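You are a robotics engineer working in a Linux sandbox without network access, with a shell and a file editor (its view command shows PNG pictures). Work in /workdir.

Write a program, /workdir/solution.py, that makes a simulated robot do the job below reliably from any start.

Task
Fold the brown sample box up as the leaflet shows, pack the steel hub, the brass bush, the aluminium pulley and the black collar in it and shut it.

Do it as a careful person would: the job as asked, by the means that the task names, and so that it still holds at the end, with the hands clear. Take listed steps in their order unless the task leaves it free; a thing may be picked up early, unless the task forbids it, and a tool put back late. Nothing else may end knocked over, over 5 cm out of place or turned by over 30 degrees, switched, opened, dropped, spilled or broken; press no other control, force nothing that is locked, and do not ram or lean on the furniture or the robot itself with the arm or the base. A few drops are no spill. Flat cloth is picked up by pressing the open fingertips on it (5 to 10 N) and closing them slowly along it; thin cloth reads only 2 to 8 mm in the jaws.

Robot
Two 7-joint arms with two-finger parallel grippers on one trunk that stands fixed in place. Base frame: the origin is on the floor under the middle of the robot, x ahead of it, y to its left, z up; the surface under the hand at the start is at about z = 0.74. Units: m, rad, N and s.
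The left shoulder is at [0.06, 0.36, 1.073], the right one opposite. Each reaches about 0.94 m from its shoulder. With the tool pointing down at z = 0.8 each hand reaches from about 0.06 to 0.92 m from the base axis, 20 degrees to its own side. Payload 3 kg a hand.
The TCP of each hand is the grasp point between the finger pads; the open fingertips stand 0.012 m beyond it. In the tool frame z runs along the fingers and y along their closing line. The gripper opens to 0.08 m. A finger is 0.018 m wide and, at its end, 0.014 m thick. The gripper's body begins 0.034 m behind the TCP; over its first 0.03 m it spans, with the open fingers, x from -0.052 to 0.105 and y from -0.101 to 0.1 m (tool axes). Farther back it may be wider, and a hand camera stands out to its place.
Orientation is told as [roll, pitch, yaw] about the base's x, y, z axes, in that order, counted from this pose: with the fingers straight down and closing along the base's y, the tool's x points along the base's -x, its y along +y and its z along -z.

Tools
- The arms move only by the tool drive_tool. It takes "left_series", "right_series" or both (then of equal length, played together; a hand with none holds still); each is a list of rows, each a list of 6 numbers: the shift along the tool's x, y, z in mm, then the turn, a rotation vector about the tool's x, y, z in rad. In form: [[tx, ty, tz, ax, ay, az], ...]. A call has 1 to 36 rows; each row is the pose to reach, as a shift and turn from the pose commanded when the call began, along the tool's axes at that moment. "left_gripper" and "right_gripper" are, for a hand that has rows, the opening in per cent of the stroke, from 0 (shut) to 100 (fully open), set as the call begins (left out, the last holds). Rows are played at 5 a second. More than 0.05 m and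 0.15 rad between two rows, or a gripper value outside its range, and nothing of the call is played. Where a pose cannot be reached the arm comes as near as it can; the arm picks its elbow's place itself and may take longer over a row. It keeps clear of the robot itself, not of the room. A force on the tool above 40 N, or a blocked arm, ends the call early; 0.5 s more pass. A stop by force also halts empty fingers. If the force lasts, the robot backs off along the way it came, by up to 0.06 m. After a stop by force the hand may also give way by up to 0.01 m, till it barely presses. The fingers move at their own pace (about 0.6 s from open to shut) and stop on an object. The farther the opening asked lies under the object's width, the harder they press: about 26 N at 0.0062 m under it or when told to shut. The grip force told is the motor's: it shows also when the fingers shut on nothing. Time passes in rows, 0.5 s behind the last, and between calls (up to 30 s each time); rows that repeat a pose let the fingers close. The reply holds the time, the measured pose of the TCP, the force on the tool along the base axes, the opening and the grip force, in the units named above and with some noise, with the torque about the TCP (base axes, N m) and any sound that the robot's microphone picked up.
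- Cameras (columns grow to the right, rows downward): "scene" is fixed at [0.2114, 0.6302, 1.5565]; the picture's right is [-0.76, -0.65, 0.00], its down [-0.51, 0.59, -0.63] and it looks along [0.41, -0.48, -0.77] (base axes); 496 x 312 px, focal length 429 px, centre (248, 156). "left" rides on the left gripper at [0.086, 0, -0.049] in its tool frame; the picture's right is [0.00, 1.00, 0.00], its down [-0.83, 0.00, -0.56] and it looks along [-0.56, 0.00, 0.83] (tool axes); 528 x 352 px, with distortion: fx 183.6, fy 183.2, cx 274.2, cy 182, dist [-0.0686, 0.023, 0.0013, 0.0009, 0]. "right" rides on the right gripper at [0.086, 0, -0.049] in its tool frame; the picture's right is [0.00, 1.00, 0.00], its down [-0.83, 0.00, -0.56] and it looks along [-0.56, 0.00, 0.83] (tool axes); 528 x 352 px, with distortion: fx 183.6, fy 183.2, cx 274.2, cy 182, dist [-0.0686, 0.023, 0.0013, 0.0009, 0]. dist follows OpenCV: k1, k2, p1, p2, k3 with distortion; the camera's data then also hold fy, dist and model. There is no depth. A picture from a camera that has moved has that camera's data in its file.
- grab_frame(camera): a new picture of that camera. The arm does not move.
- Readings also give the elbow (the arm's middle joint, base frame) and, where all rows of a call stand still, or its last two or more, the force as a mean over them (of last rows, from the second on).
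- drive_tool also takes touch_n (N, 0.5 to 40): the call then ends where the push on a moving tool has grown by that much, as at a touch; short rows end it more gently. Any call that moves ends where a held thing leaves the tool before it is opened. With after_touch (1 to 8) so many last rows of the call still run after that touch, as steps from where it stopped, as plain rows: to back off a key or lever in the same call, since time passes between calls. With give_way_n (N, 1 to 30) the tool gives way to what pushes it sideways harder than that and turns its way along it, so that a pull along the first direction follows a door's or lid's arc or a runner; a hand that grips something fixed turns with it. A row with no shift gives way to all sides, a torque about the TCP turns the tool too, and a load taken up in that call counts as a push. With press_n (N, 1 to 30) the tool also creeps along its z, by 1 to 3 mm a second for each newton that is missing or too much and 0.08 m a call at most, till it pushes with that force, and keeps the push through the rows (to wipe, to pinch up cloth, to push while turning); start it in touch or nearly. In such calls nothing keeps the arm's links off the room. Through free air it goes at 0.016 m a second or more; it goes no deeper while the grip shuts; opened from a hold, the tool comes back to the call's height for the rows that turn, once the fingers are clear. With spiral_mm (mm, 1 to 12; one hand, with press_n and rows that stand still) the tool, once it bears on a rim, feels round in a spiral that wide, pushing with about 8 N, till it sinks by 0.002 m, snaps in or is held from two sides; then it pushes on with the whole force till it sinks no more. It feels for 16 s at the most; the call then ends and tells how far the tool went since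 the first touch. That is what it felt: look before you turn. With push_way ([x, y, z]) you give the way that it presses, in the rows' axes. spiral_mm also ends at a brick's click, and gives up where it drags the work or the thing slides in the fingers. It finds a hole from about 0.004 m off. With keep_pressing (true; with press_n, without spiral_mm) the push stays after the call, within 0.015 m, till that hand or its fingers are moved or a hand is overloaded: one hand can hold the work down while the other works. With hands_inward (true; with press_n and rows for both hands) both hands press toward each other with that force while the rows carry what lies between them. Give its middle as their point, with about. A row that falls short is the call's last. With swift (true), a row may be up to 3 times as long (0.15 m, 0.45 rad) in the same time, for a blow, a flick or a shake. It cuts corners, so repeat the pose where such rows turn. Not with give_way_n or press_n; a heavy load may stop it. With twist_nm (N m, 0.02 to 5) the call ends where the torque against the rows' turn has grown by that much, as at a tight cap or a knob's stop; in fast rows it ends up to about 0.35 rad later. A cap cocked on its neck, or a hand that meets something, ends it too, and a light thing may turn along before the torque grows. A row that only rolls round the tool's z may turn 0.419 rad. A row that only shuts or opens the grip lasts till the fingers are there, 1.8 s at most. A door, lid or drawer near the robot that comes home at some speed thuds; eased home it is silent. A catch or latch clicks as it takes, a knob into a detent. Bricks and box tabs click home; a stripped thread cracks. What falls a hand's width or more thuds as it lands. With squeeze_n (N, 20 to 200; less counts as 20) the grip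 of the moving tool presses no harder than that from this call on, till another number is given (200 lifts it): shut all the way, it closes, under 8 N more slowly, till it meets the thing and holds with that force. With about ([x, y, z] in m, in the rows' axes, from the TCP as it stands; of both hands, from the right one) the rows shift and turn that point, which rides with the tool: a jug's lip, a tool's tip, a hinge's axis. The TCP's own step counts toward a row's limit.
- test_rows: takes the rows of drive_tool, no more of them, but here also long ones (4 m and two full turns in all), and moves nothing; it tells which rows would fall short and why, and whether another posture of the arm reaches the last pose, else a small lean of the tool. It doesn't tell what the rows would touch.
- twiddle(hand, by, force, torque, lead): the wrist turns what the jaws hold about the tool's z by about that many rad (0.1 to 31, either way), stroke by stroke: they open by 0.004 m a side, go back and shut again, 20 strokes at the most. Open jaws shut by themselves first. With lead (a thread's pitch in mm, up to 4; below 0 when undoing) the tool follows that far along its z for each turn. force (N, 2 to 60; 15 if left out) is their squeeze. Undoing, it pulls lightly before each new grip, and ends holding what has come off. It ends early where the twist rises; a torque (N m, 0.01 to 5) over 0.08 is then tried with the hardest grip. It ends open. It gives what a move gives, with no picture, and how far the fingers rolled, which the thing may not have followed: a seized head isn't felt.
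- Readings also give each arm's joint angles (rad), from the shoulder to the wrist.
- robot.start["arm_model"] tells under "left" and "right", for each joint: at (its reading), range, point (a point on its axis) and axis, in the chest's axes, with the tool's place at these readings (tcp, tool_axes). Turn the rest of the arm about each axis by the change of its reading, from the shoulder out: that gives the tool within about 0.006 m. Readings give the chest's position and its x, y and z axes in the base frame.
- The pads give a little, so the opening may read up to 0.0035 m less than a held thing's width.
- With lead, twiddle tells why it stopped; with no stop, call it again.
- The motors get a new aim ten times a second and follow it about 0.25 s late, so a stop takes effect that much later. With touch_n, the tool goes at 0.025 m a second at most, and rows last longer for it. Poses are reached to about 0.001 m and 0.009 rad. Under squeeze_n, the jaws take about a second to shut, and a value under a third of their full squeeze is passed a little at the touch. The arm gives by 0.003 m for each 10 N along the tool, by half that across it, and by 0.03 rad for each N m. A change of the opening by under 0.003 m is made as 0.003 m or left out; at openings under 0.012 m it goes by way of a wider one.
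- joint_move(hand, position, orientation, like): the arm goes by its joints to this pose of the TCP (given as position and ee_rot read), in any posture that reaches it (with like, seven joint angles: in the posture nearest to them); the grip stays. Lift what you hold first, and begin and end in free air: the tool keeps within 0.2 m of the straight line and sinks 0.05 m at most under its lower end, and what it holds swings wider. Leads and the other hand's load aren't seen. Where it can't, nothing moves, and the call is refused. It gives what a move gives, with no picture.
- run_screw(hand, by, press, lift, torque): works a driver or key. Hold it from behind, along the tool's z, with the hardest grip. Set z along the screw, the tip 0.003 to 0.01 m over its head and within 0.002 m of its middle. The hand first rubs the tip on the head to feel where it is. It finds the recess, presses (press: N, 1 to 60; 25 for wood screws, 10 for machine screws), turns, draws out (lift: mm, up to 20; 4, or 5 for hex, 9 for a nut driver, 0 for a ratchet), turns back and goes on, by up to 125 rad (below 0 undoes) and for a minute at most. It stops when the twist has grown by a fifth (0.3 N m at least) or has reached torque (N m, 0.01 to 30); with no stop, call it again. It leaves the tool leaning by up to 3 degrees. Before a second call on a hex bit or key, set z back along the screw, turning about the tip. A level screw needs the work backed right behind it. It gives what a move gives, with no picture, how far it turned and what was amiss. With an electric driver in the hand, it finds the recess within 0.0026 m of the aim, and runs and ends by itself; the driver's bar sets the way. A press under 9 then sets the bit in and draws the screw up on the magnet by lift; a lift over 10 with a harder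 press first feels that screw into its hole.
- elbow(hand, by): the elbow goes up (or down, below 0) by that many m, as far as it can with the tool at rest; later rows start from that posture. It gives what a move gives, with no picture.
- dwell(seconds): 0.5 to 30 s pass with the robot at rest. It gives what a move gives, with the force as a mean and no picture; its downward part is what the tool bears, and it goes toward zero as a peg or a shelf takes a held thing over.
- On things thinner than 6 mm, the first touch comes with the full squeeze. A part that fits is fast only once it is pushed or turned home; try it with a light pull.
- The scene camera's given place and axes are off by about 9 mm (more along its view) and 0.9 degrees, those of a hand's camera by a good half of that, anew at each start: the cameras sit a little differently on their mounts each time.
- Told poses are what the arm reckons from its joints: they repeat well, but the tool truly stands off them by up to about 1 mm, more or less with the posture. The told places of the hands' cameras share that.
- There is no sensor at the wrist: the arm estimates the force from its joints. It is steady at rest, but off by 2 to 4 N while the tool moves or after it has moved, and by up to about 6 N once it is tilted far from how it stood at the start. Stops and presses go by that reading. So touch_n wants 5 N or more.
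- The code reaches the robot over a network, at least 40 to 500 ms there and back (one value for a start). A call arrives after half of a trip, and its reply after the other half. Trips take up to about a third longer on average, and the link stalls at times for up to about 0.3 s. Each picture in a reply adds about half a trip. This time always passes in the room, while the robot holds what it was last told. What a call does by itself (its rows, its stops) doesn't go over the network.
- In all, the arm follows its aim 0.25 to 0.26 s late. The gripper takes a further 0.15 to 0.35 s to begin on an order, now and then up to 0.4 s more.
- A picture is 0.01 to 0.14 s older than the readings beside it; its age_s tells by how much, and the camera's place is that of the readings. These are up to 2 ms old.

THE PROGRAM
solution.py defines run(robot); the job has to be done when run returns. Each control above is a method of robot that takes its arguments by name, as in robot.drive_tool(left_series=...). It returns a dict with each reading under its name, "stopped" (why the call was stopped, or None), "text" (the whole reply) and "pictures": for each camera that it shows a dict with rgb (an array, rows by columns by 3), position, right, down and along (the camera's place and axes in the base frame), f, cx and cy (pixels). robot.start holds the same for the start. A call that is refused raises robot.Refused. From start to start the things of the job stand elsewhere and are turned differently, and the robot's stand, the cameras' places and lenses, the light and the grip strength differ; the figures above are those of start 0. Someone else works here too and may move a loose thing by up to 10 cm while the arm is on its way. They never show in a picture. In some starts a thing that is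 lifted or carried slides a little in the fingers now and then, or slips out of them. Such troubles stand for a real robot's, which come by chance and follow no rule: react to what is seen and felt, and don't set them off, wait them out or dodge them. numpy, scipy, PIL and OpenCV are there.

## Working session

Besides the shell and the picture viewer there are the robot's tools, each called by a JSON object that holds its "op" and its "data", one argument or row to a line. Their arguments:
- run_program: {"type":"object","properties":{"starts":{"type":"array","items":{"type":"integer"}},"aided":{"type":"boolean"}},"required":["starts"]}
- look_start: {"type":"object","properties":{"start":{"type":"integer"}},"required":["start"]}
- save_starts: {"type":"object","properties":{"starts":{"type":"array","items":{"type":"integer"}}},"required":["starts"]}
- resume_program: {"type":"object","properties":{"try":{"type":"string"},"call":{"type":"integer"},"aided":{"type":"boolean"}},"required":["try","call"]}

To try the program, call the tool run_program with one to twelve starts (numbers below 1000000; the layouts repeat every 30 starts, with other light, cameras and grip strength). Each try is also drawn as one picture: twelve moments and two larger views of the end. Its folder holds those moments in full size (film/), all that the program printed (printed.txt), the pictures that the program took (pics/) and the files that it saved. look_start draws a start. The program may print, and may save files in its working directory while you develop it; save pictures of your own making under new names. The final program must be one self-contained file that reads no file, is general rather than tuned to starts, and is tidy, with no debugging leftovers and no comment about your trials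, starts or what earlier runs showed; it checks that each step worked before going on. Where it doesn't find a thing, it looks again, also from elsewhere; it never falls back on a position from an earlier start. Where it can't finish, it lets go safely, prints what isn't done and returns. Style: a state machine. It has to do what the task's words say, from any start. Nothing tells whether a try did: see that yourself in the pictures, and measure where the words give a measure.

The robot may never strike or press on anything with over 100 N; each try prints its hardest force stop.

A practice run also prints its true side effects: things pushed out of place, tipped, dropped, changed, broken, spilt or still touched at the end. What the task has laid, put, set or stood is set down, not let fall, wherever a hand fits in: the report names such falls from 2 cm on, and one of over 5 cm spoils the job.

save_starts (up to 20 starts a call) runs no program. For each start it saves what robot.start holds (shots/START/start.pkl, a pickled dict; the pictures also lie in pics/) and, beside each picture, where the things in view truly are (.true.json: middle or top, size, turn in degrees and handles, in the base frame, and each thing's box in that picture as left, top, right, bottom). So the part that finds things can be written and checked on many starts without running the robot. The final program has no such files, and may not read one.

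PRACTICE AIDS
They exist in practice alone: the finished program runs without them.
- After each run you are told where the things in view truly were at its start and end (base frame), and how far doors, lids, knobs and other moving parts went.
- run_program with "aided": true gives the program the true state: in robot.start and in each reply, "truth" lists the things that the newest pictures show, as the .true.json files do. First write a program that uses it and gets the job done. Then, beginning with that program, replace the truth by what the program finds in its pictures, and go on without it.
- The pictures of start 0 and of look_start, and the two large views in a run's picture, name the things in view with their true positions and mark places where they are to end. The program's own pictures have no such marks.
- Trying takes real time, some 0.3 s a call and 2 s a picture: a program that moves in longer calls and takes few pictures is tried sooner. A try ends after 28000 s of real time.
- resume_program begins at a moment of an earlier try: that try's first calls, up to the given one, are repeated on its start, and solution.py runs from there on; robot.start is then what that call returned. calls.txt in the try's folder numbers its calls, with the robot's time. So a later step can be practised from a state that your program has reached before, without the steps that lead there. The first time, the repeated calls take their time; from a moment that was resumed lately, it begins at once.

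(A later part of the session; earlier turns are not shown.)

View /workdir/v/all0.png

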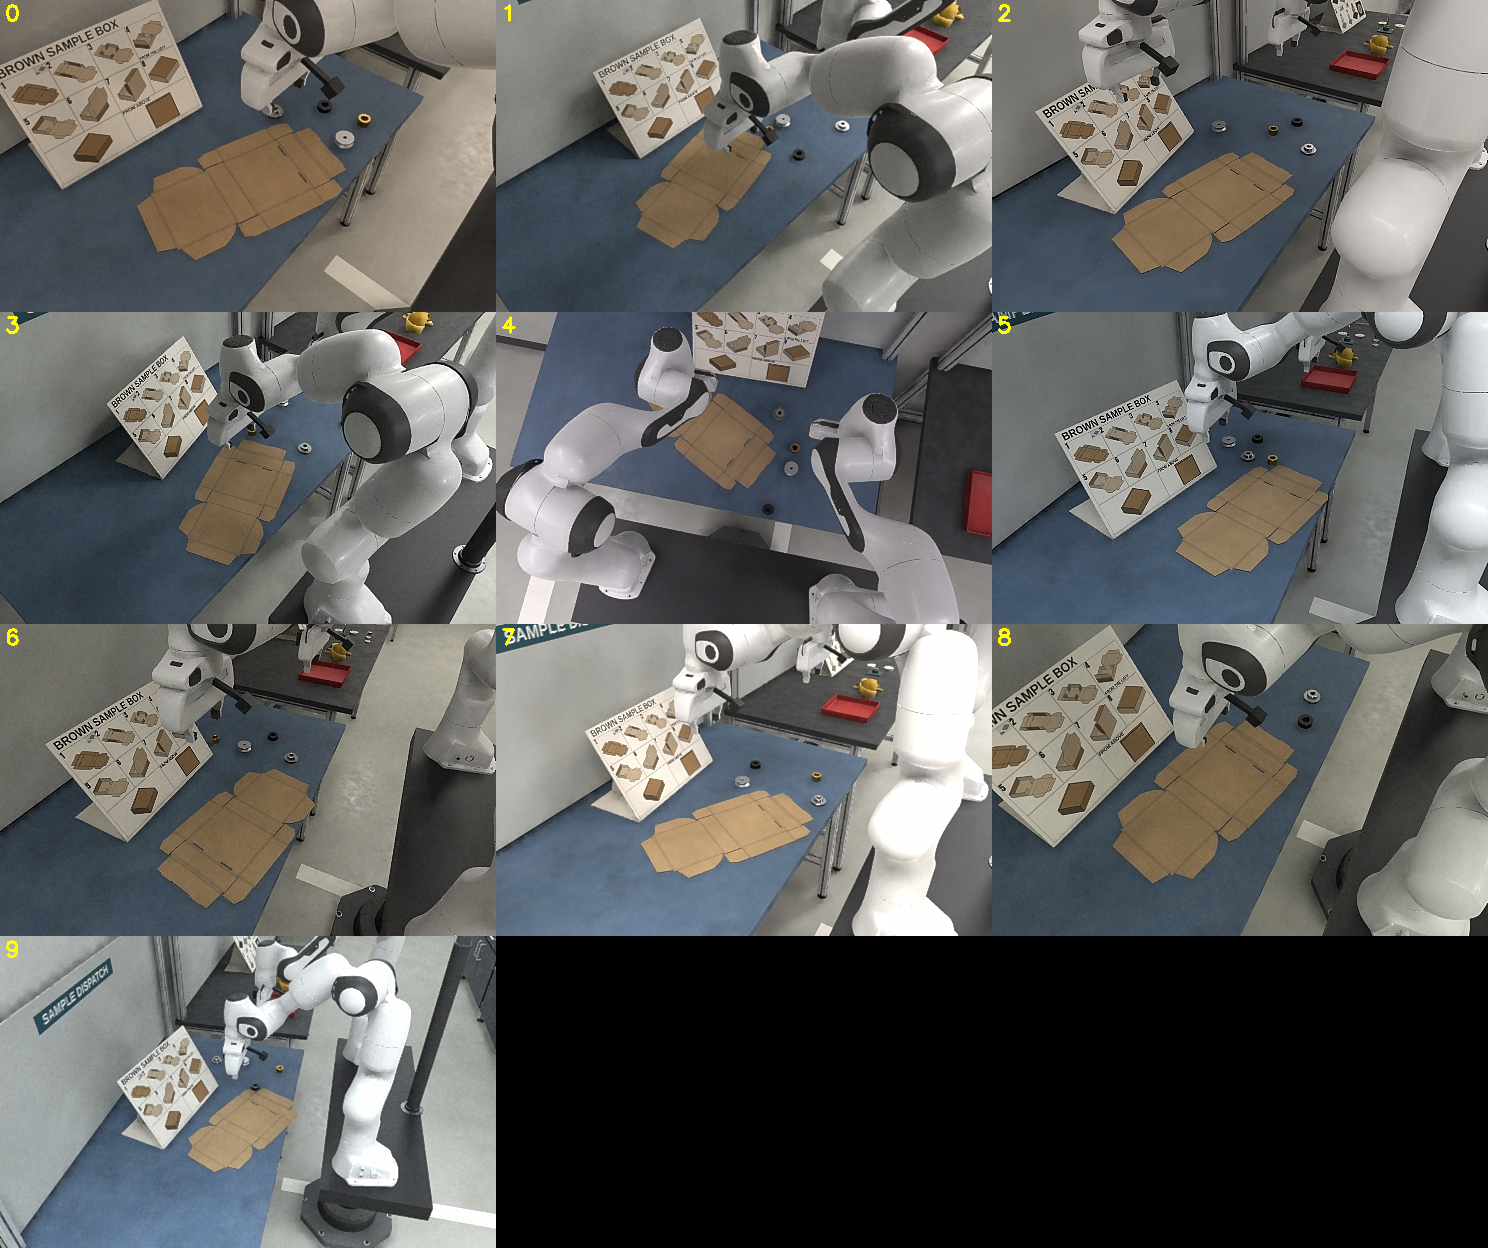

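```bash
cd /workdir; python3 -c "
import json, numpy as np, collections
D=collections.defaultdict(list)
for st in range(30):
    th={}
    for c in ['scene','left','right']:
        for t in json.load(open(f'shots/{st}/pics/000_{c}.true.json'))['things']: th[t['name']]=t
    b=th['brown sample box']
    a=np.radians(b['yaw']); R=np.array([[np.cos(a),-np.sin(a),0],[np.sin(a),np.cos(a),0],[0,0,1]])
    o=np.array(b['centre']); o[2]=0.74
    for n,t in th.items():
        if 'brown' in n:
            for k in ['centre','pivot','top']:
                if k in t: D[n,k].append((np.array(t[k])-o)@R)
            for h in t.get('handles',[]): D[n,'handle'].append((np.array(h)-o)@R)
            if 'axis' in t: D[n,'axis'].append(np.array(t['axis'])@R)
            if 'now' in t: D[n,'now'].append(np.array([t['now']]+t['shut_open'])/1000)
for k in sorted(D): print(k,len(D[k]),np.round(np.mean(D[k],0)*1000,1),np.round(np.std(D[k],0)*1000,1))
"
```

```text
('brown sample box', 'centre') 30 [0. 0. 1.] [0. 0. 0.]
('brown sample box back wall', 'axis') 30 [9.998e+02 5.000e-01 0.000e+00] [2.6 4.8 0. ]
('brown sample box back wall', 'centre') 30 [-1.000e-01  1.008e+02  1.000e+00] [0.6 0.4 0. ]
('brown sample box back wall', 'now') 30 [ 0. 90.  0.] [0. 0. 0.]
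('brown sample box back wall', 'pivot') 30 [-0.1 76.6  1. ] [0.5 0.5 0. ]
('brown sample box front wall', 'axis') 24 [-999.9   -1.     0. ] [2.7 4.9 0. ]
('brown sample box front wall', 'centre') 24 [   0.3 -100.8    1. ] [0.6 0.4 0. ]
('brown sample box front wall', 'now') 24 [ 0. 90.  0.] [0. 0. 0.]
('brown sample box front wall', 'pivot') 24 [  0.3 -76.6   1. ] [0.6 0.4 0. ]
('brown sample box inner wall', 'axis') 17 [-9.998e+02 -4.000e-01  0.000e+00] [3.  3.9 0. ]
('brown sample box inner wall', 'centre') 17 [ 1.000e-01 -1.551e+02  1.000e+00] [0.7 0.4 0. ]
('brown sample box inner wall', 'handle') 17 [   0.  -170.7    1. ] [0.7 0.5 0. ]
('brown sample box inner wall', 'now') 17 [ 0. 90.  0.] [0. 0. 0.]
('brown sample box inner wall', 'pivot') 17 [ 1.000e-01 -1.313e+02  1.000e+00] [0.5 0.5 0. ]
('brown sample box inside', 'top') 30 [0.  1.7 3. ] [0.4 0.5 0. ]
('brown sample box left back ear', 'axis') 26 [9.999e+02 4.000e-01 0.000e+00] [2.7 5.1 0. ]
('brown sample box left back ear', 'centre') 26 [-110.5  100.1    1. ] [0.6 0.7 0. ]
('brown sample box left back ear', 'handle') 26 [-100.9  120.7    1. ] [0.8 0.7 0. ]
('brown sample box left back ear', 'now') 26 [ 0. 90.  0.] [0. 0. 0.]
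('brown sample box left back ear', 'pivot') 26 [-111.2   73.2    1. ] [0.5 0.8 0. ]
('brown sample box left front ear', 'axis') 17 [-9.997e+02 -6.000e-01  0.000e+00] [3.1 4.9 0. ]
('brown sample box left front ear', 'centre') 17 [-110.3 -102.6    1. ] [0.5 0.7 0. ]
('brown sample box left front ear', 'handle') 17 [-100.6 -125.2    1. ] [0.7 0.7 0. ]
('brown sample box left front ear', 'now') 17 [ 0. 90.  0.] [0. 0. 0.]
('brown sample box left front ear', 'pivot') 17 [-111.   -73.3    1. ] [0.3 0.7 0. ]
('brown sample box left lid wing', 'axis') 15 [-5.000e-01  9.995e+02  0.000e+00] [4.  2.9 0. ]
('brown sample box left lid wing', 'centre') 15 [-100.6  199.1    1. ] [1.2 0.6 0. ]
('brown sample box left lid wing', 'handle') 15 [-114.3  210.1    1. ] [1.2 0.7 0. ]
('brown sample box left lid wing', 'now') 15 [ 0. 90.  0.] [0. 0. 0.]
('brown sample box left lid wing', 'pivot') 15 [-82.3 196.3   1. ] [1.1 0.6 0. ]
('brown sample box left side', 'axis') 26 [-2.000e-01  9.997e+02  0.000e+00] [4.8 2.7 0. ]
('brown sample box left side', 'centre') 26 [-110.7   -0.     1. ] [0.4 0.6 0. ]
('brown sample box left side', 'now') 26 [ 0. 90.  0.] [0. 0. 0.]
('brown sample box left side', 'pivot') 26 [-86.5  -0.1   1. ] [0.5 0.6 0. ]
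('brown sample box lid', 'axis') 20 [9.999e+02 3.000e-01 0.000e+00] [2.7 5.1 0. ]
('brown sample box lid', 'centre') 20 [-1.000e-01  1.965e+02  1.000e+00] [1.  0.4 0. ]
('brown sample box lid', 'now') 20 [ 0. 90.  0.] [0. 0. 0.]
('brown sample box lid', 'pivot') 20 [ -0.  124.7   1. ] [0.6 0.5 0. ]
('brown sample box lid flap', 'axis') 9 [9.989e+02 4.000e-01 0.000e+00] [2.4 5.3 0. ]
('brown sample box lid flap', 'centre') 9 [-2.000e-01  2.873e+02  1.000e+00] [1.8 0.4 0. ]
('brown sample box lid flap', 'handle') 9 [ -0.3 299.6   1. ] [1.6 0.3 0. ]
('brown sample box lid flap', 'now') 9 [ 0. 90.  0.] [0. 0. 0.]
('brown sample box lid flap', 'pivot') 9 [ -0.3 267.7   1. ] [1.4 0.3 0. ]
('brown sample box right back ear', 'axis') 24 [9.997e+02 1.000e-01 0.000e+00] [2.3 4.8 0. ]
('brown sample box right back ear', 'centre') 24 [110.5 100.4   1. ] [0.6 0.6 0. ]
('brown sample box right back ear', 'handle') 24 [106.1 120.9   1. ] [0.6 0.6 0. ]
('brown sample box right back ear', 'now') 24 [ 0. 90.  0.] [0. 0. 0.]
('brown sample box right back ear', 'pivot') 24 [111.3  73.4   1. ] [0.5 0.6 0. ]
('brown sample box right front ear', 'axis') 18 [-9.999e+02 -8.000e-01  0.000e+00] [2.2 5.  0. ]
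('brown sample box right front ear', 'centre') 18 [ 110.8 -102.2    1. ] [0.6 0.6 0. ]
('brown sample box right front ear', 'handle') 18 [ 106.5 -125.     1. ] [0.7 0.7 0. ]
('brown sample box right front ear', 'now') 18 [ 0. 90.  0.] [0. 0. 0.]
('brown sample box right front ear', 'pivot') 18 [111.6 -73.    1. ] [0.5 0.6 0. ]
('brown sample box right lid wing', 'axis') 13 [ 5.000e-01 -9.998e+02  0.000e+00] [4.8 2.1 0. ]
('brown sample box right lid wing', 'centre') 13 [100.3 199.6   1. ] [1.  0.5 0. ]
('brown sample box right lid wing', 'handle') 13 [114.  210.6   1. ] [1.  0.8 0. ]
('brown sample box right lid wing', 'now') 13 [ 0. 90.  0.] [0. 0. 0.]
('brown sample box right lid wing', 'pivot') 13 [ 82.1 196.5   1. ] [1.  0.4 0. ]
('brown sample box right side', 'axis') 29 [ 6.e-01 -1.e+03  0.e+00] [4.8 2.5 0. ]
('brown sample box right side', 'centre') 29 [110.8   0.2   1. ] [0.4 0.7 0. ]
('brown sample box right side', 'now') 29 [ 0. 90.  0.] [0. 0. 0.]
('brown sample box right side', 'pivot') 29 [86.5  0.3  1. ] [0.4 0.6 0. ]
('brown sample box wall top', 'axis') 22 [-9.999e+02 -4.000e-01  0.000e+00] [2.8 4.6 0. ]
('brown sample box wall top', 'centre') 22 [   0.  -128.1    1. ] [0.6 0.5 0. ]
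('brown sample box wall top', 'now') 22 [ 0. 90.  0.] [0. 0. 0.]
('brown sample box wall top', 'pivot') 22 [ 1.000e-01 -1.246e+02  1.000e+00] [0.7 0.4 0. ]
```

```bash
cd /workdir; cat > lib.py <<'EOF'
import numpy as np, cv2, pickle, os
from scipy.spatial.transform import Rotation as Rot
np.set_printoptions(precision=4, suppress=True, linewidth=200)
R0=np.diag([-1.,1,-1])
def rot(ax,deg):
    a={'x':[1,0,0],'y':[0,1,0],'z':[0,0,1]}[ax] if isinstance(ax,str) else np.array(ax,float)/np.linalg.norm(ax)
    return Rot.from_rotvec(np.radians(deg)*np.array(a,float)).as_matrix()
def T(R=np.eye(3),p=(0,0,0)):
    M=np.eye(4); M[:3,:3]=R; M[:3,3]=p; return M
def meas(r,h):
    return T(Rot.from_euler('xyz',r[h+'_ee_rot']).as_matrix()@R0, r[h+'_position'])
def interp(A,B,t):
    rv=Rot.from_matrix(A[:3,:3].T@B[:3,:3]).as_rotvec()
    return T(A[:3,:3]@Rot.from_rotvec(rv*t).as_matrix(), A[:3,3]*(1-t)+B[:3,3]*t)
def dist(A,B):
    return np.linalg.norm(A[:3,3]-B[:3,3]), Rot.from_matrix(A[:3,:3].T@B[:3,:3]).magnitude()
def row(A,B):
    D=np.linalg.inv(A)@B
    return [float(v) for v in list(D[:3,3]*1000)+list(Rot.from_matrix(D[:3,:3]).as_rotvec())]
class Bot:
    def __init__(s,robot):
        s.robot=robot; s.r=robot.start; s.cmd={h:meas(s.r,h) for h in ('left','right')}; s.n=0
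    def go(s,left=None,right=None,step=0.04,astep=0.13,hold=0,**kw):
        W={h:(w if isinstance(w,list) else [w]) for h,w in (('left',left),('right',right)) if w is not None}
        n=max(len(w) for w in W.values())
        for h in W: W[h]=[s.cmd[h]]+W[h]+[W[h][-1]]*(n-len(W[h]))
        P={h:[] for h in W}
        for i in range(n):
            k=1
            for h in W:
                d,a=dist(W[h][i],W[h][i+1]); k=max(k,int(np.ceil(d/step-1e-6)),int(np.ceil(a/astep-1e-6)))
            for h in W: P[h]+=[interp(W[h][i],W[h][i+1],(j+1)/k) for j in range(k)]
        for h in W: P[h]+=[P[h][-1]]*hold
        N=len(next(iter(P.values())))
        for i in range(0,N,36):
            a={h+'_series':[row(s.cmd[h],p) for p in P[h][i:i+36]] for h in P}
            s.r=s.robot.drive_tool(**a,**kw); s.n+=1
            for h in P: s.cmd[h]=P[h][i:i+36][-1]
            if s.r['stopped']:
                print('STOPPED',s.r['stopped'])
                for h in P: s.cmd[h]=meas(s.r,h)
                break
        return s.r
    def pic(s,c):
        s.r=s.robot.grab_frame(camera=c); s.n+=1
        return s.r['pictures'][c]
EOF
cat > solution.py <<'EOF'
import sys; sys.path.insert(0,'/workdir')
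from lib import *
import time
def run(robot):
    b=Bot(robot)
    print([a for a in dir(robot) if not a.startswith('_')])
    t=time.time()
    r=b.go(left=T(rot('y',-15)@R0,[0.78,0.2,0.95]))
    print(r['text'], r['pictures'].keys(), time.time()-t, r.keys())
    print(b.cmd['left'],meas(r,'left'))
    b.pic('left')
    print(b.r['text'], time.time()-t)
    print(b.r.get('truth'))
    b.go(left=T(rot('y',0)@R0,[0.83,0.2,1.02]))
    b.pic('left')
    b.go(left=T(rot('y',0)@R0,[0.55,0.15,1.0]))
    b.go(left=T(rot('y',34)@R0,[0.55,0.15,0.93]))
    b.pic('left')
    print(b.cmd['left'],meas(b.r,'left'))
EOF
```

```text
(no output)
```

{"op": "run_program", "data": {
  "starts": [0],
  "aided": true
}}

```text
start 0: the program crashed; ended at 9 s after 7 calls; force stops 0; side effects: none; picture: runs/003_start0/film.png
truly, at the start (base frame, m): brown sample box middle [0.58, 0.112, 0.741], turned -21.0 degrees; steel hub middle [0.698, -0.069, 0.75], turned 51.0 degrees; brown sample box inside top [0.58, 0.113, 0.743], turned -21.0 degrees; brass bush middle [0.492, -0.191, 0.75], turned 28.0 degrees; aluminium pulley middle [0.496, -0.099, 0.75], turned 89.0 degrees; black collar middle [0.604, -0.171, 0.748], turned 42.0 degrees; brown sample box left side middle [0.476, 0.151, 0.741], turned to 0.0 degrees (shut 90.0, open 0.0); brown sample box back wall middle [0.616, 0.206, 0.741], turned to -0.0 degrees (shut 90.0, open 0.0); brown sample box front wall middle [0.544, 0.017, 0.741], turned to -0.0 degrees (shut 90.0, open 0.0); brown sample box left back ear middle [0.512, 0.245, 0.741], turned to 0.0 degrees (shut 90.0, open 0.0); brown sample box left front ear middle [0.44, 0.055, 0.741], turned to -0.0 degrees (shut 90.0, open 0.0);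 brown sample box wall top middle [0.534, -0.008, 0.741], turned to -0.0 degrees (shut 90.0, open 0.0); brown sample box right side middle [0.683, 0.072, 0.741], turned to 0.0 degrees (shut 90.0, open 0.0); brown sample box inner wall middle [0.525, -0.033, 0.741], turned to 0.0 degrees (shut 90.0, open 0.0); brown sample box right back ear middle [0.719, 0.166, 0.741], turned to 0.0 degrees (shut 90.0, open 0.0); brown sample box right front ear middle [0.647, -0.023, 0.741], turned to -0.0 degrees (shut 90.0, open 0.0)
truly, at the end (base frame, m): brown sample box middle [0.58, 0.112, 0.741], turned -21.0 degrees; steel hub middle [0.698, -0.069, 0.75], turned 51.0 degrees; brown sample box inside top [0.58, 0.113, 0.743], turned -21.0 degrees; brass bush middle [0.492, -0.191, 0.75], turned 28.0 degrees; aluminium pulley middle [0.496, -0.099, 0.75], turned 89.0 degrees; black collar middle [0.604, -0.171, 0.748], turned 42.0 degrees; brown sample box left side middle [0.476, 0.151, 0.741], turned to 0.0 degrees (shut 90.0, open 0.0); brown sample box back wall middle [0.616, 0.206, 0.741], turned to -0.0 degrees (shut 90.0, open 0.0); brown sample box left back ear middle [0.512, 0.245, 0.741], turned to 0.0 degrees (shut 90.0, open 0.0); brown sample box front wall middle [0.544, 0.017, 0.741], turned to -0.0 degrees (shut 90.0, open 0.0); brown sample box left front ear middle [0.44, 0.055, 0.741], turned to -0.0 degrees (shut 90.0, open 0.0); brown sample box right side middle [0.683, 0.072, 0.741], turned to 0.0 degrees (shut 90.0, open 0.0); brown sample box wall top middle [0.534, -0.008, 0.741], turned to -0.0 degrees (shut 90.0, open 0.0); brown sample box right back ear middle [0.719, 0.166, 0.741], turned to 0.0 degrees (shut 90.0, open 0.0); brown sample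 box lid middle [0.65, 0.295, 0.741], turned to 0.0 degrees (shut 90.0, open 0.0); brown sample box left lid wing middle [0.557, 0.334, 0.741], turned to 0.0 degrees (shut 90.0, open 0.0)
truly, parts that move: brown sample box left side turns from 90 (shut) to 0 (open) degrees: 0 at the start, 0 to 0 on the way, 0 at the end; brown sample box back wall turns from 90 (shut) to 0 (open) degrees: -0 at the start, -0 to -0 on the way, -0 at the end; brown sample box front wall turns from 90 (shut) to 0 (open) degrees: -0 at the start, -0 to -0 on the way, -0 at the end; brown sample box left back ear turns from 90 (shut) to 0 (open) degrees: 0 at the start, 0 to 0 on the way, 0 at the end; brown sample box left front ear turns from 90 (shut) to 0 (open) degrees: -0 at the start, -0 to -0 on the way, -0 at the end; brown sample box wall top turns from 90 (shut) to 0 (open) degrees: -0 at the start, -0 to -0 on the way, -0 at the end; brown sample box right side turns from 90 (shut) to 0 (open) degrees: 0 at the start, 0 to 0 on the way, 0 at the end; brown sample box inner wall turns from 90 (shut) to 0 (open) degrees: 0 at the start, 0 to 0 on the way, 0 at the end
 -0.36, 0.0], 'pivot': [0.71, 0.14, 0.741], 'now': 0.0, 'shut_open': [90.0, 0.0]}, {'name': 'brown sample box right lid wing', 'centre': [0.744, 0.262, 0.741], 'handles': [[0.761, 0.268, 0.741]], 'moves': 'turns', 'axis': [-0.36, -0.93, 0.0], 'pivot': [0.726, 0.266, 0.741], 'now': 0.0, 'shut_open': [90.0, 0.0]}, {'name': 'leaflet', 'centre': [0.988, 0.239, 0.873], 'size': [0.42, 0.193, 0.265], 'yaw': -98.0, 'tilt': 0, 'foot_top_z': [0.74, 1.005]}, {'name': 'brown sample box right side', 'centre': [0.683, 0.072, 0.741], 'moves': 'turns', 'axis': [-0.36, -0.93, 0.0], 'pivot': [0.661, 0.081, 0.741], 'now': 0.0, 'shut_open':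 [90.0, 0.0]}, {'name': 'brown sample box lid', 'centre': [0.65, 0.295, 0.741], 'moves': 'turns', 'axis': [0.93, -0.36, 0.0], 'pivot': [0.624, 0.228, 0.741], 'now': 0.0, 'shut_open': [90.0, 0.0]}, {'name': 'brown sample box back wall', 'centre': [0.616, 0.206, 0.741], 'moves': 'turns', 'axis': [0.93, -0.36, 0.0], 'pivot': [0.607, 0.183, 0.741], 'now': -0.0, 'shut_open': [90.0, 0.0]}, {'name': 'brown sample box lid flap', 'centre': [0.682, 0.38, 0.741], 'handles': [[0.686, 0.392, 0.741]], 'moves': 'turns', 'axis': [0.93, -0.36, 0.0], 'pivot': [0.675, 0.362, 0.741], 'now': 0.0, 'shut_open': [90.0, 0.0]}, {'name': 'brown sample box right front ear', 'centre': [0.647, -0.023, 0.741], 'handles': [[0.635, -0.043, 0.741]], 'moves': 'turns', 'axis': [-0.93, 0.36, 0.0], 'pivot': [0.658, 0.004, 0.741], 'now': -0.0, 'shut_open': [90.0, 0.0]}, {'name': 'brown sample box left lid wing', 'centre': [0.557, 0.334, 0.741], 'handles': [[0.548, 0.349, 0.741]], 'moves': 'turns', 'axis': [0.36, 0.93, 0.0], 'pivot': [0.573, 0.324, 0.741], 'now': 0.0, 'shut_open': [90.0, 0.0]}, {'name': 'brown sample box left back ear', 'centre': [0.512, 0.245, 0.741], 'handles': [[0.529, 0.26, 0.741]], 'moves': 'turns', 'axis': [0.93, -0.36, 0.0], 'pivot': [0.502, 0.22, 0.741], 'now': 0.0, 'shut_open': [90.0, 0.0]}]
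Traceback (most recent call last):
  File "solution.py", line 19, in run
    print(b.cmd['left'],meas(b.r,'left'))
                        ~~~~^^^^^^^^^^^^
  File "/workdir/lib.py", line 11, in meas
    return T(Rot.from_euler('xyz',r[h+'_ee_rot']).as_matrix()@R0, r[h+'_position'])
                                  ~^^^^^^^^^^^^^
KeyError: 'left_ee_rot'
```

```bash
cd /workdir; ls -R runs/003_start0 | head -60; cut -c1-400 runs/003_start0/printed.txt; cat runs/003_start0/calls.txt | cut -c1-300
```

```text
runs/003_start0:
calls.txt
film
film.png
pics
printed.txt
solution.py

runs/003_start0/film:
00_0s.png
01_0s.png
02_0s.png
03_7s.png
04_7s.png
05_7s.png
06_7s.png
07_7s.png
08_7s.png
09_9s.png
10_9s.png
11_9s.png

runs/003_start0/pics:
000_left.json
000_left.png
000_right.json
000_right.png
000_scene.json
000_scene.png
002_left.json
002_left.png
004_left.json
004_left.png
008_left.json
008_left.png
['Refused', 'start']
clock: 2.0
left_position: [0.7802, 0.1997, 0.9505]
left_ee_rot: [-0.003, -0.255, -0.002]
left_contact_force: [0.7, -1.5, -0.7]
left_ft_torque: [0.12, -0.02, -0.11]
left_width: 0.0801
left_finger_force: 0.0
left_joint angles: [0.223, 0.586, 0.003, 1.62, -0.086, 0.688, 0.281]
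left_elbow: [0.297, 0.3063, 1.2909]
right_position: [0.5266, -0.3393, 1.0732]
right_ee_rot: [0.0, -0.002, 0.004]
right_contact_force: [-1.2, 2.0, 1.0]
right_ft_torque: [-0.24, -0.13, 0.02]
right_width: 0.0801
right_finger_force: 0.0
right_joint angles: [0.033, -0.241, 0.01, 2.334, 0.002, 1.047, 0.04]
right_elbow: [0.0649, -0.3589, 1.4001]
left joints allow a turn about the tool's z of: [4.363, -2.269]
chest position: [-0.0001, 0.0, 1.073]
chest axes: [[1.0, 0.0, 0.0002], [0.0, 1.0, 0.0], [-0.0002, 0.0, 1.0]] dict_keys([]) 1.0668151378631592 dict_keys(['stopped', 'text', 'clock', 'left_position', 'left_ee_rot', 'left_contact_force', 'left_ft_torque', 'left_width', 'left_finger_force', 'left_joint angles', 'left_elbow', 'right_position', 'right_ee_rot', 'right_contact_force', 'right_ft_torque', 'right_width', 'right_finger_force', 'r
[[-0.9659  0.      0.2588  0.78  ]
 [ 0.      1.      0.      0.2   ]
 [-0.2588  0.     -0.9659  0.95  ]
 [ 0.      0.      0.      1.    ]] [[-0.9677  0.0028  0.2522  0.7802]
 [ 0.0019  1.     -0.0035  0.1997]
 [-0.2522 -0.0029 -0.9677  0.9505]
 [ 0.      0.      0.      1.    ]]
taken 1.612804651260376
[{'name': 'brown sample box', 'centre': [0.58, 0.112, 0.741], 'size': [0.173, 0.153, 0.003], 'yaw': -21.0, 'tilt': 0, 'foot_top_z': [0.74, 0.743]}, {'name': 'steel hub', 'centre': [0.698, -0.069, 0.75], 'size': [0.048, 0.048, 0.02], 'yaw': 51.0, 'tilt': 0, 'foot_top_z': [0.74, 0.76]}, {'name': 'brown sample box inside', 'top': [0.58, 0.113, 0.743], 'size': [0.146, 0.116], 'yaw': -21.0}, {'name': '
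Traceback (most recent call last):
  File "solution.py", line 19, in run
    print(b.cmd['left'],meas(b.r,'left'))
                        ~~~~^^^^^^^^^^^^
  File "/workdir/lib.py", line 11, in meas
    return T(Rot.from_euler('xyz',r[h+'_ee_rot']).as_matrix()@R0, r[h+'_position'])
                                  ~^^^^^^^^^^^^^
KeyError: 'left_ee_rot'
1 2.0 s drive_tool
2 2.2 s grab_frame
3 3.9 s drive_tool
4 4.1 s grab_frame
5 6.6 s drive_tool
6 8.3 s drive_tool
7 8.5 s grab_frame
```

```bash
cd /workdir; python3 -c "
import cv2
a=cv2.imread('runs/003_start0/pics/002_left.png')[::-1,::-1]
b=cv2.imread('runs/003_start0/pics/004_left.png')[::-1,::-1]
cv2.imwrite('v/a.png',cv2.resize(a[:,80:450],None,fx=3.5,fy=3.5,interpolation=cv2.INTER_CUBIC))
cv2.imwrite('v/b.png',cv2.resize(b[:,80:450],None,fx=3.5,fy=3.5,interpolation=cv2.INTER_CUBIC))
"
```

```text
(no output)
```

View /workdir/v/b.png

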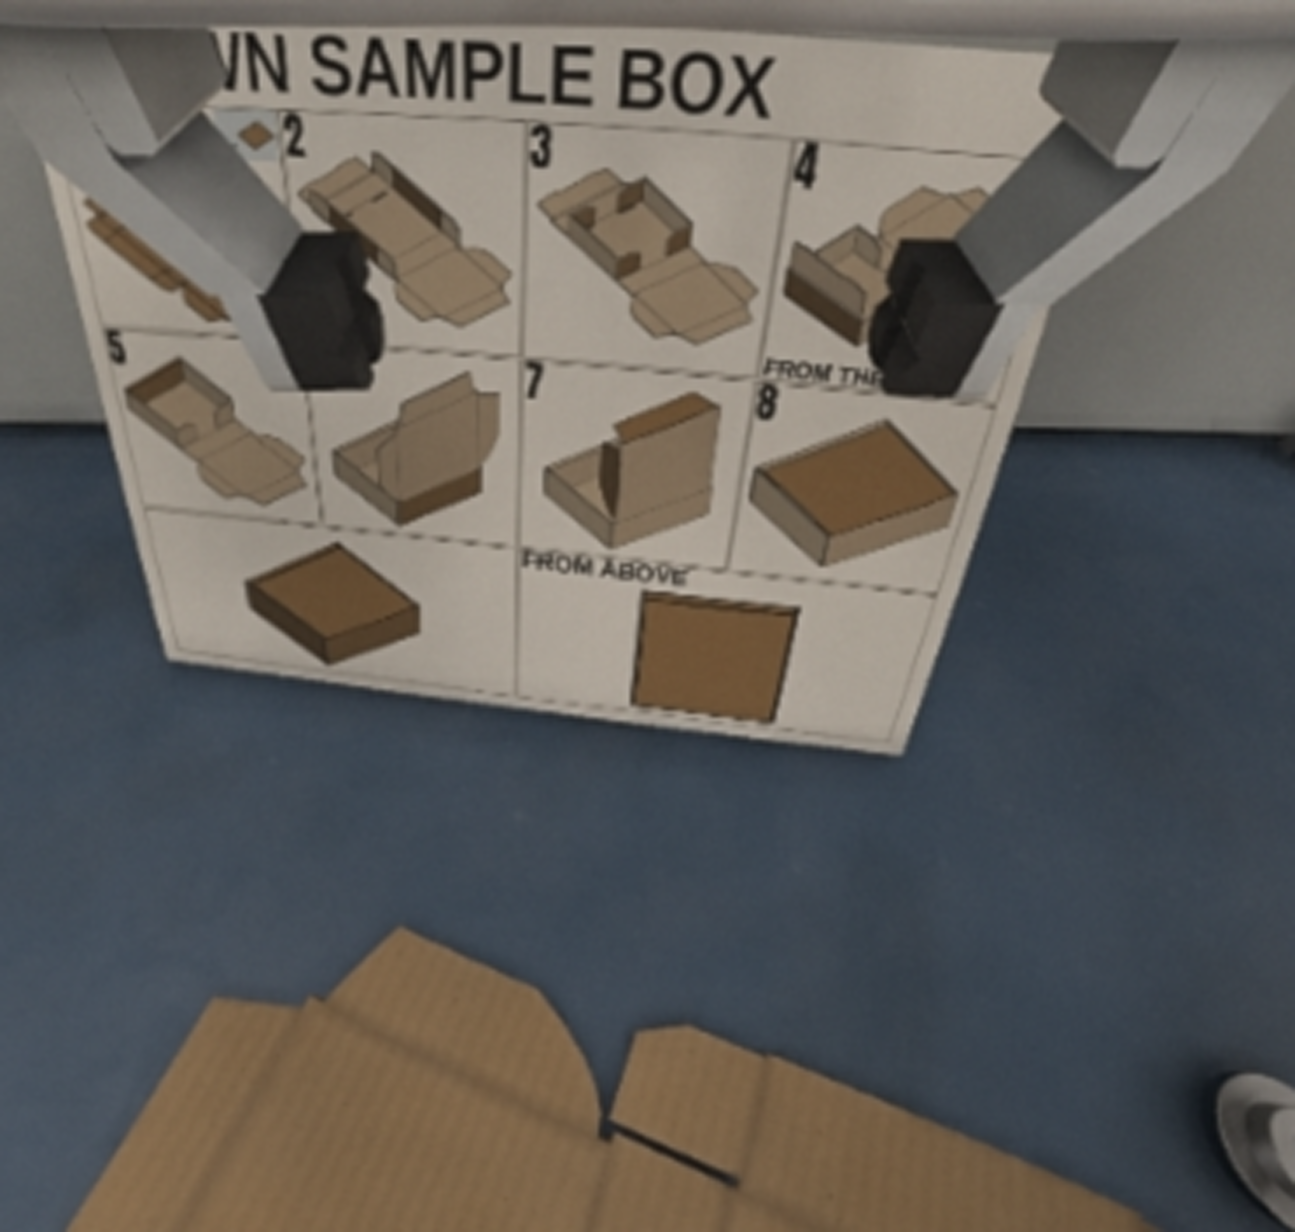

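```bash
cd /workdir; cat > vis.py <<'EOF'
import numpy as np, cv2, json, pickle
def loadpic(path):
    d=json.load(open(path+'.json')); d={k:(np.array(v) if isinstance(v,list) else v) for k,v in d.items()}
    d['rgb']=cv2.imread(path+'.png')[...,::-1].copy(); return d
def project(c,P):
    P=np.asarray(P,float)-c['position']
    z=P@c['along']; x=P@c['right']/z; y=P@c['down']/z
    if 'dist' in c:
        k1,k2,p1,p2,k3=c['dist']; r2=x*x+y*y; s=1+r2*(k1+r2*(k2+r2*k3))
        x,y=x*s+2*p1*x*y+p2*(r2+2*x*x), y*s+p1*(r2+2*y*y)+2*p2*x*y
    return np.stack([c['f']*x+c['cx'],c.get('fy',c['f'])*y+c['cy']],-1)
def rectify(c,o,yaw,xr,yr,res,z):
    xs=np.arange(xr[0],xr[1],res); ys=np.arange(yr[1],yr[0],-res)
    X,Y=np.meshgrid(xs,ys); a=np.radians(yaw)
    P=np.stack([o[0]+X*np.cos(a)-Y*np.sin(a),o[1]+X*np.sin(a)+Y*np.cos(a),0*X+z],-1)
    uv=project(c,P).astype(np.float32)
    return cv2.remap(c['rgb'],uv[...,0]-0.5,uv[...,1]-0.5,cv2.INTER_CUBIC)
EOF
python3 -c "
from vis import *
c=loadpic('runs/003_start0/pics/008_left'); print({k:v for k,v in c.items() if k!='rgb'})
im=rectify(c,[0.58,0.112],-21,(-.15,.15),(-.2,.32),0.0004,0.7425)[...,::-1].copy()
for x in range(-140,150,20):
    cv2.line(im,(int((x+150)/.4),0),(int((x+150)/.4),12),(0,255,255)); cv2.putText(im,str(x),(int((x+150)/.4)-12,25),0,0.35,(0,255,255))
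for y in range(-180,320,20):
    cv2.line(im,(0,int((320-y)/.4)),(12,int((320-y)/.4)),(0,255,255)); cv2.putText(im,str(y),(14,int((320-y)/.4)+4),0,0.35,(0,255,255))
cv2.imwrite('v/a.png',im)
"
```

```text
{'position': array([0.5062, 0.1512, 1.019 ]), 'right': array([2.e-04, 1.e+00, 4.e-04]), 'down': array([ 1.0e+00, -2.0e-04,  4.1e-03]), 'along': array([ 4.1e-03,  4.0e-04, -1.0e+00]), 'f': 183.6, 'cx': 274.2, 'cy': 182.0, 'fy': 183.2, 'dist': array([-0.0686,  0.023 ,  0.0013,  0.0009,  0.    ]), 'model': 'radial', 'age_s': 0.027}
```

View /workdir/v/a.png

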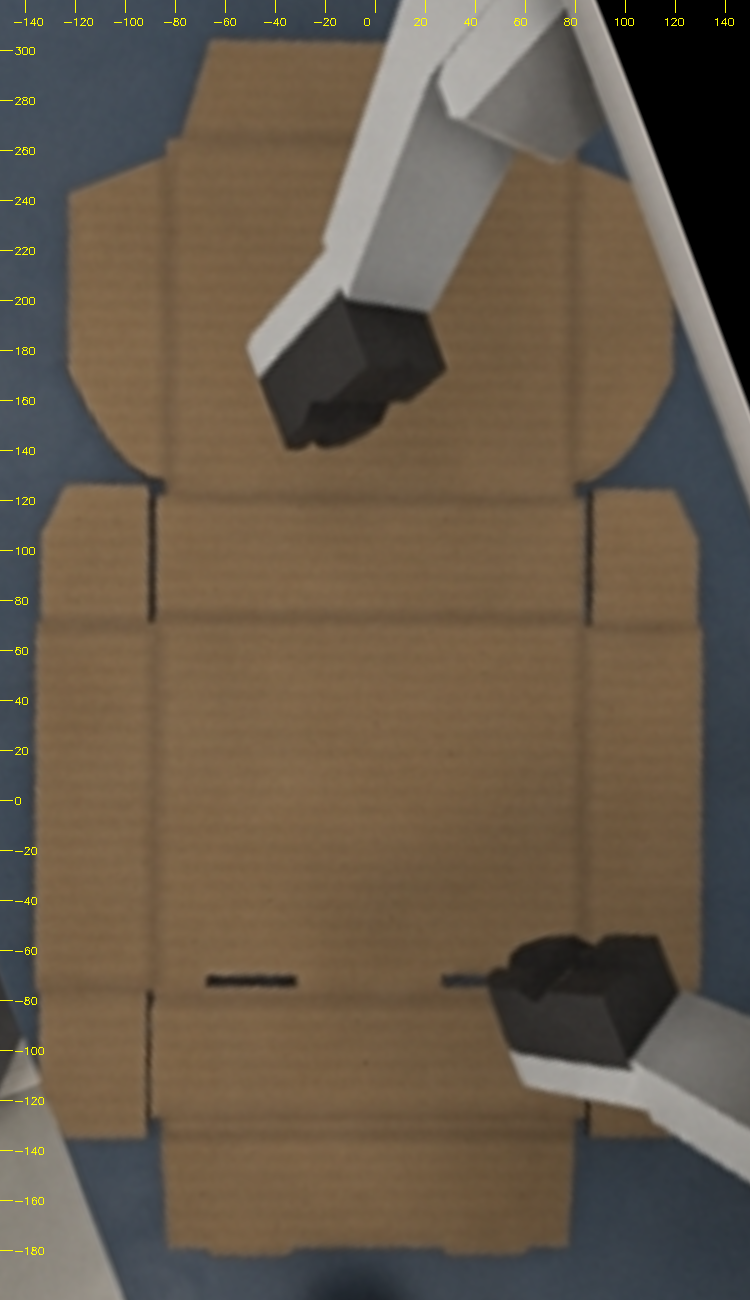

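```bash
cd /workdir; python3 - <<'EOF'
s=open('lib.py').read()
s=s.replace("""        s.r=s.robot.grab_frame(camera=c); s.n+=1
        return s.r['pictures'][c]""","""        s.g=s.robot.grab_frame(camera=c); s.n+=1
        return s.g['pictures'][c]""")
open('lib.py','w').write(s)
EOF
cat > solution.py <<'EOF'
import sys; sys.path.insert(0,'/workdir')
from lib import *
import time
def run(robot):
    b=Bot(robot)
    # right camera looks along +y, level
    Rr=rot('z',90)@rot('y',-56)@R0
    cam=np.array([0.5,-0.03,0.95])
    p=cam-Rr@np.array([0.086,0,-0.049])
    b.go(left=T(R0,[0.5,0.3,0.95]))
    b.go(right=T(Rr,p+[0,-0.1,0]))
    b.go(right=T(Rr,p),hold=3)
    print(b.r['text'])
    out=[]
    for yaw,y,g in [(90,0.10,100),(90,0.08,30),(90,0.08,0),(0,0.10,0)]:
        r=b.go(left=T(rot('z',-yaw)@R0,[0.5,y,0.93]),left_gripper=g,hold=5)
        print(r['left_position'],r['left_ee_rot'],r['left_width'],r['right_position'])
        out.append((r,b.pic('right'),b.pic('left')))
    pickle.dump(out,open('/workdir/fing.pkl','wb'))
EOF
```

```text
(no output)
```

{"op": "run_program", "data": {
  "starts": [13]
}}

```text
start 13: the program ran to its end; ended at 19 s after 15 calls; force stops 1, the hardest at 46 N; side effects: none; picture: runs/004_start13/film.png
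truly, at the start (base frame, m): brown sample box middle [0.508, 0.151, 0.741], turned 0.0 degrees; steel hub middle [0.575, -0.122, 0.75], turned 137.0 degrees; brown sample box inside top [0.508, 0.153, 0.743], turned 0.0 degrees; brass bush middle [0.431, -0.043, 0.75], turned -177.0 degrees; aluminium pulley middle [0.55, -0.251, 0.75], turned -21.0 degrees; black collar middle [0.46, -0.185, 0.748], turned 71.0 degrees; brown sample box back wall middle [0.508, 0.252, 0.741], turned to -0.0 degrees (shut 90.0, open 0.0); brown sample box right back ear middle [0.618, 0.252, 0.741], turned to 0.0 degrees (shut 90.0, open 0.0); brown sample box right side middle [0.619, 0.152, 0.741], turned to 0.0 degrees (shut 90.0, open 0.0); brown sample box lid middle [0.508, 0.348, 0.741], turned to 0.0 degrees (shut 90.0, open 0.0); brown sample box right lid wing middle [0.608, 0.351, 0.741], turned to 0.0 degrees (shut 90.0, open 0.0); brown sample box left back ear middle [0.398, 0.251, 0.741], turned to 0.0 degrees (shut 90.0, open 0.0); brown sample box left side middle [0.398, 0.151, 0.741], turned to 0.0 degrees (shut 90.0, open 0.0); brown sample box left lid wing middle [0.407, 0.35, 0.741], turned to 0.0 degrees (shut 90.0, open 0.0); brown sample box front wall middle [0.509, 0.051, 0.741], turned to -0.0 degrees (shut 90.0, open 0.0); brown sample box right front ear middle [0.619, 0.049, 0.741], turned to -0.0 degrees (shut 90.0, open 0.0)
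truly, at the end (base frame, m): brown sample box middle [0.508, 0.151, 0.741], turned 0.0 degrees; steel hub middle [0.575, -0.122, 0.75], turned 137.0 degrees; brown sample box inside top [0.508, 0.153, 0.743], turned 0.0 degrees; brass bush middle [0.431, -0.043, 0.75], turned -177.0 degrees; aluminium pulley middle [0.55, -0.251, 0.75], turned -21.0 degrees; black collar middle [0.46, -0.185, 0.748], turned 71.0 degrees; brown sample box front wall middle [0.509, 0.051, 0.741], turned to -0.0 degrees (shut 90.0, open 0.0); brown sample box wall top middle [0.509, 0.023, 0.741], turned to -0.0 degrees (shut 90.0, open 0.0); brown sample box inner wall middle [0.509, -0.004, 0.741], turned to 0.0 degrees (shut 90.0, open 0.0); brown sample box left front ear middle [0.398, 0.049, 0.741], turned to -0.0 degrees (shut 90.0, open 0.0); brown sample box left side middle [0.398, 0.151, 0.741], turned to 0.0 degrees (shut 90.0, open 0.0); brown sample box right front ear middle [0.619, 0.049, 0.741], turned to -0.0 degrees (shut 90.0, open 0.0); brown sample box right side middle [0.619, 0.152, 0.741], turned to 0.0 degrees (shut 90.0, open 0.0); brown sample box back wall middle [0.508, 0.252, 0.741], turned to -0.0 degrees (shut 90.0, open 0.0); brown sample box left back ear middle [0.398, 0.251, 0.741], turned to 0.0 degrees (shut 90.0, open 0.0); brown sample box right back ear middle [0.618, 0.252, 0.741], turned to 0.0 degrees (shut 90.0, open 0.0)
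truly, parts that move: brown sample box back wall turns from 90 (shut) to 0 (open) degrees: -0 at the start, -0 to -0 on the way, -0 at the end; brown sample box right back ear turns from 90 (shut) to 0 (open) degrees: 0 at the start, 0 to 0 on the way, 0 at the end; brown sample box right side turns from 90 (shut) to 0 (open) degrees: 0 at the start, 0 to 0 on the way, 0 at the end; brown sample box lid turns from 90 (shut) to 0 (open) degrees: 0 at the start, 0 to 0 on the way, 0 at the end; brown sample box right lid wing turns from 90 (shut) to 0 (open) degrees: 0 at the start, 0 to 0 on the way, 0 at the end; brown sample box left back ear turns from 90 (shut) to 0 (open) degrees: 0 at the start, 0 to 0 on the way, 0 at the end; brown sample box left side turns from 90 (shut) to 0 (open) degrees: 0 at the start, 0 to 0 on the way, 0 at the end; brown sample box left lid wing turns from 90 (shut) to 0 (open) degrees: 0 at the start, 0 to 0 on the way, 0 at the end
clock: 6.7
left_position: [0.4998, 0.3, 0.95]
left_ee_rot: [0.0, 0.002, 0.0]
left_contact_force: [1.1, -1.7, 0.1]
left_mean force: [1.07, -1.62, 0.13]
left_ft_torque: [0.07, 0.2, 0.01]
left_width: 0.08
left_finger_force: 0.0
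left_joint angles: [0.106, -0.119, 0.028, 2.555, 0.005, 0.705, 0.133]
left_elbow: [0.1039, 0.3531, 1.397]
right_position: [0.4996, 0.0585, 0.9937]
right_ee_rot: [-0.007, -0.979, 1.576]
right_contact_force: [-1.8, 0.3, 1.5]
right_mean force: [-1.51, 0.37, 1.57]
right_ft_torque: [-0.25, -0.21, -0.05]
right_width: 0.08
right_finger_force: 0.0
right_joint angles: [0.887, 0.169, -0.255, 2.217, 1.56, 0.761, -2.168]
right_elbow: [0.16, -0.2711, 1.3708]
right joints allow a turn about the tool's z of: [4.189, -1.396]
chest position: [-0.0001, -0.0001, 1.0728]
chest axes: [[1.0, 0.0, 0.0], [0.0, 1.0, 0.0], [0.0, 0.0, 1.0]]
[0.5, 0.1001, 0.9296] [0.0, 0.004, -1.569] 0.08 [0.4997, 0.0585, 0.9937]
[0.5015, 0.0845, 0.9286] [-0.005, -0.03, -1.567] 0.0237 [0.5018, 0.0521, 0.9936]
[0.5018, 0.0849, 0.9287] [-0.009, -0.03, -1.566] 0.0 [0.5023, 0.0525, 0.9937]
STOPPED stopped in row 8 (left hand): the force on the tool passed its limit at 46 N (the readings are from after the stop) (hand on the other arm); the commanded pose is now the measured one
[0.4946, 0.0988, 0.9268] [-0.012, -0.073, -0.848] 0.0 [0.5162, 0.0367, 0.9936]
```

```bash
cd /workdir; python3 -c "
import pickle,cv2,numpy as np
o=pickle.load(open('fing.pkl','rb'))
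ims=[cv2.resize(x[1]['rgb'][::-1,::-1,::-1][60:330,100:420],None,fx=2.3,fy=2.3,interpolation=cv2.INTER_CUBIC) for x in o]
cv2.imwrite('v/a.png',np.vstack([np.hstack(ims[:2]),np.hstack(ims[2:])]))
"
```

```text
(no output)
```

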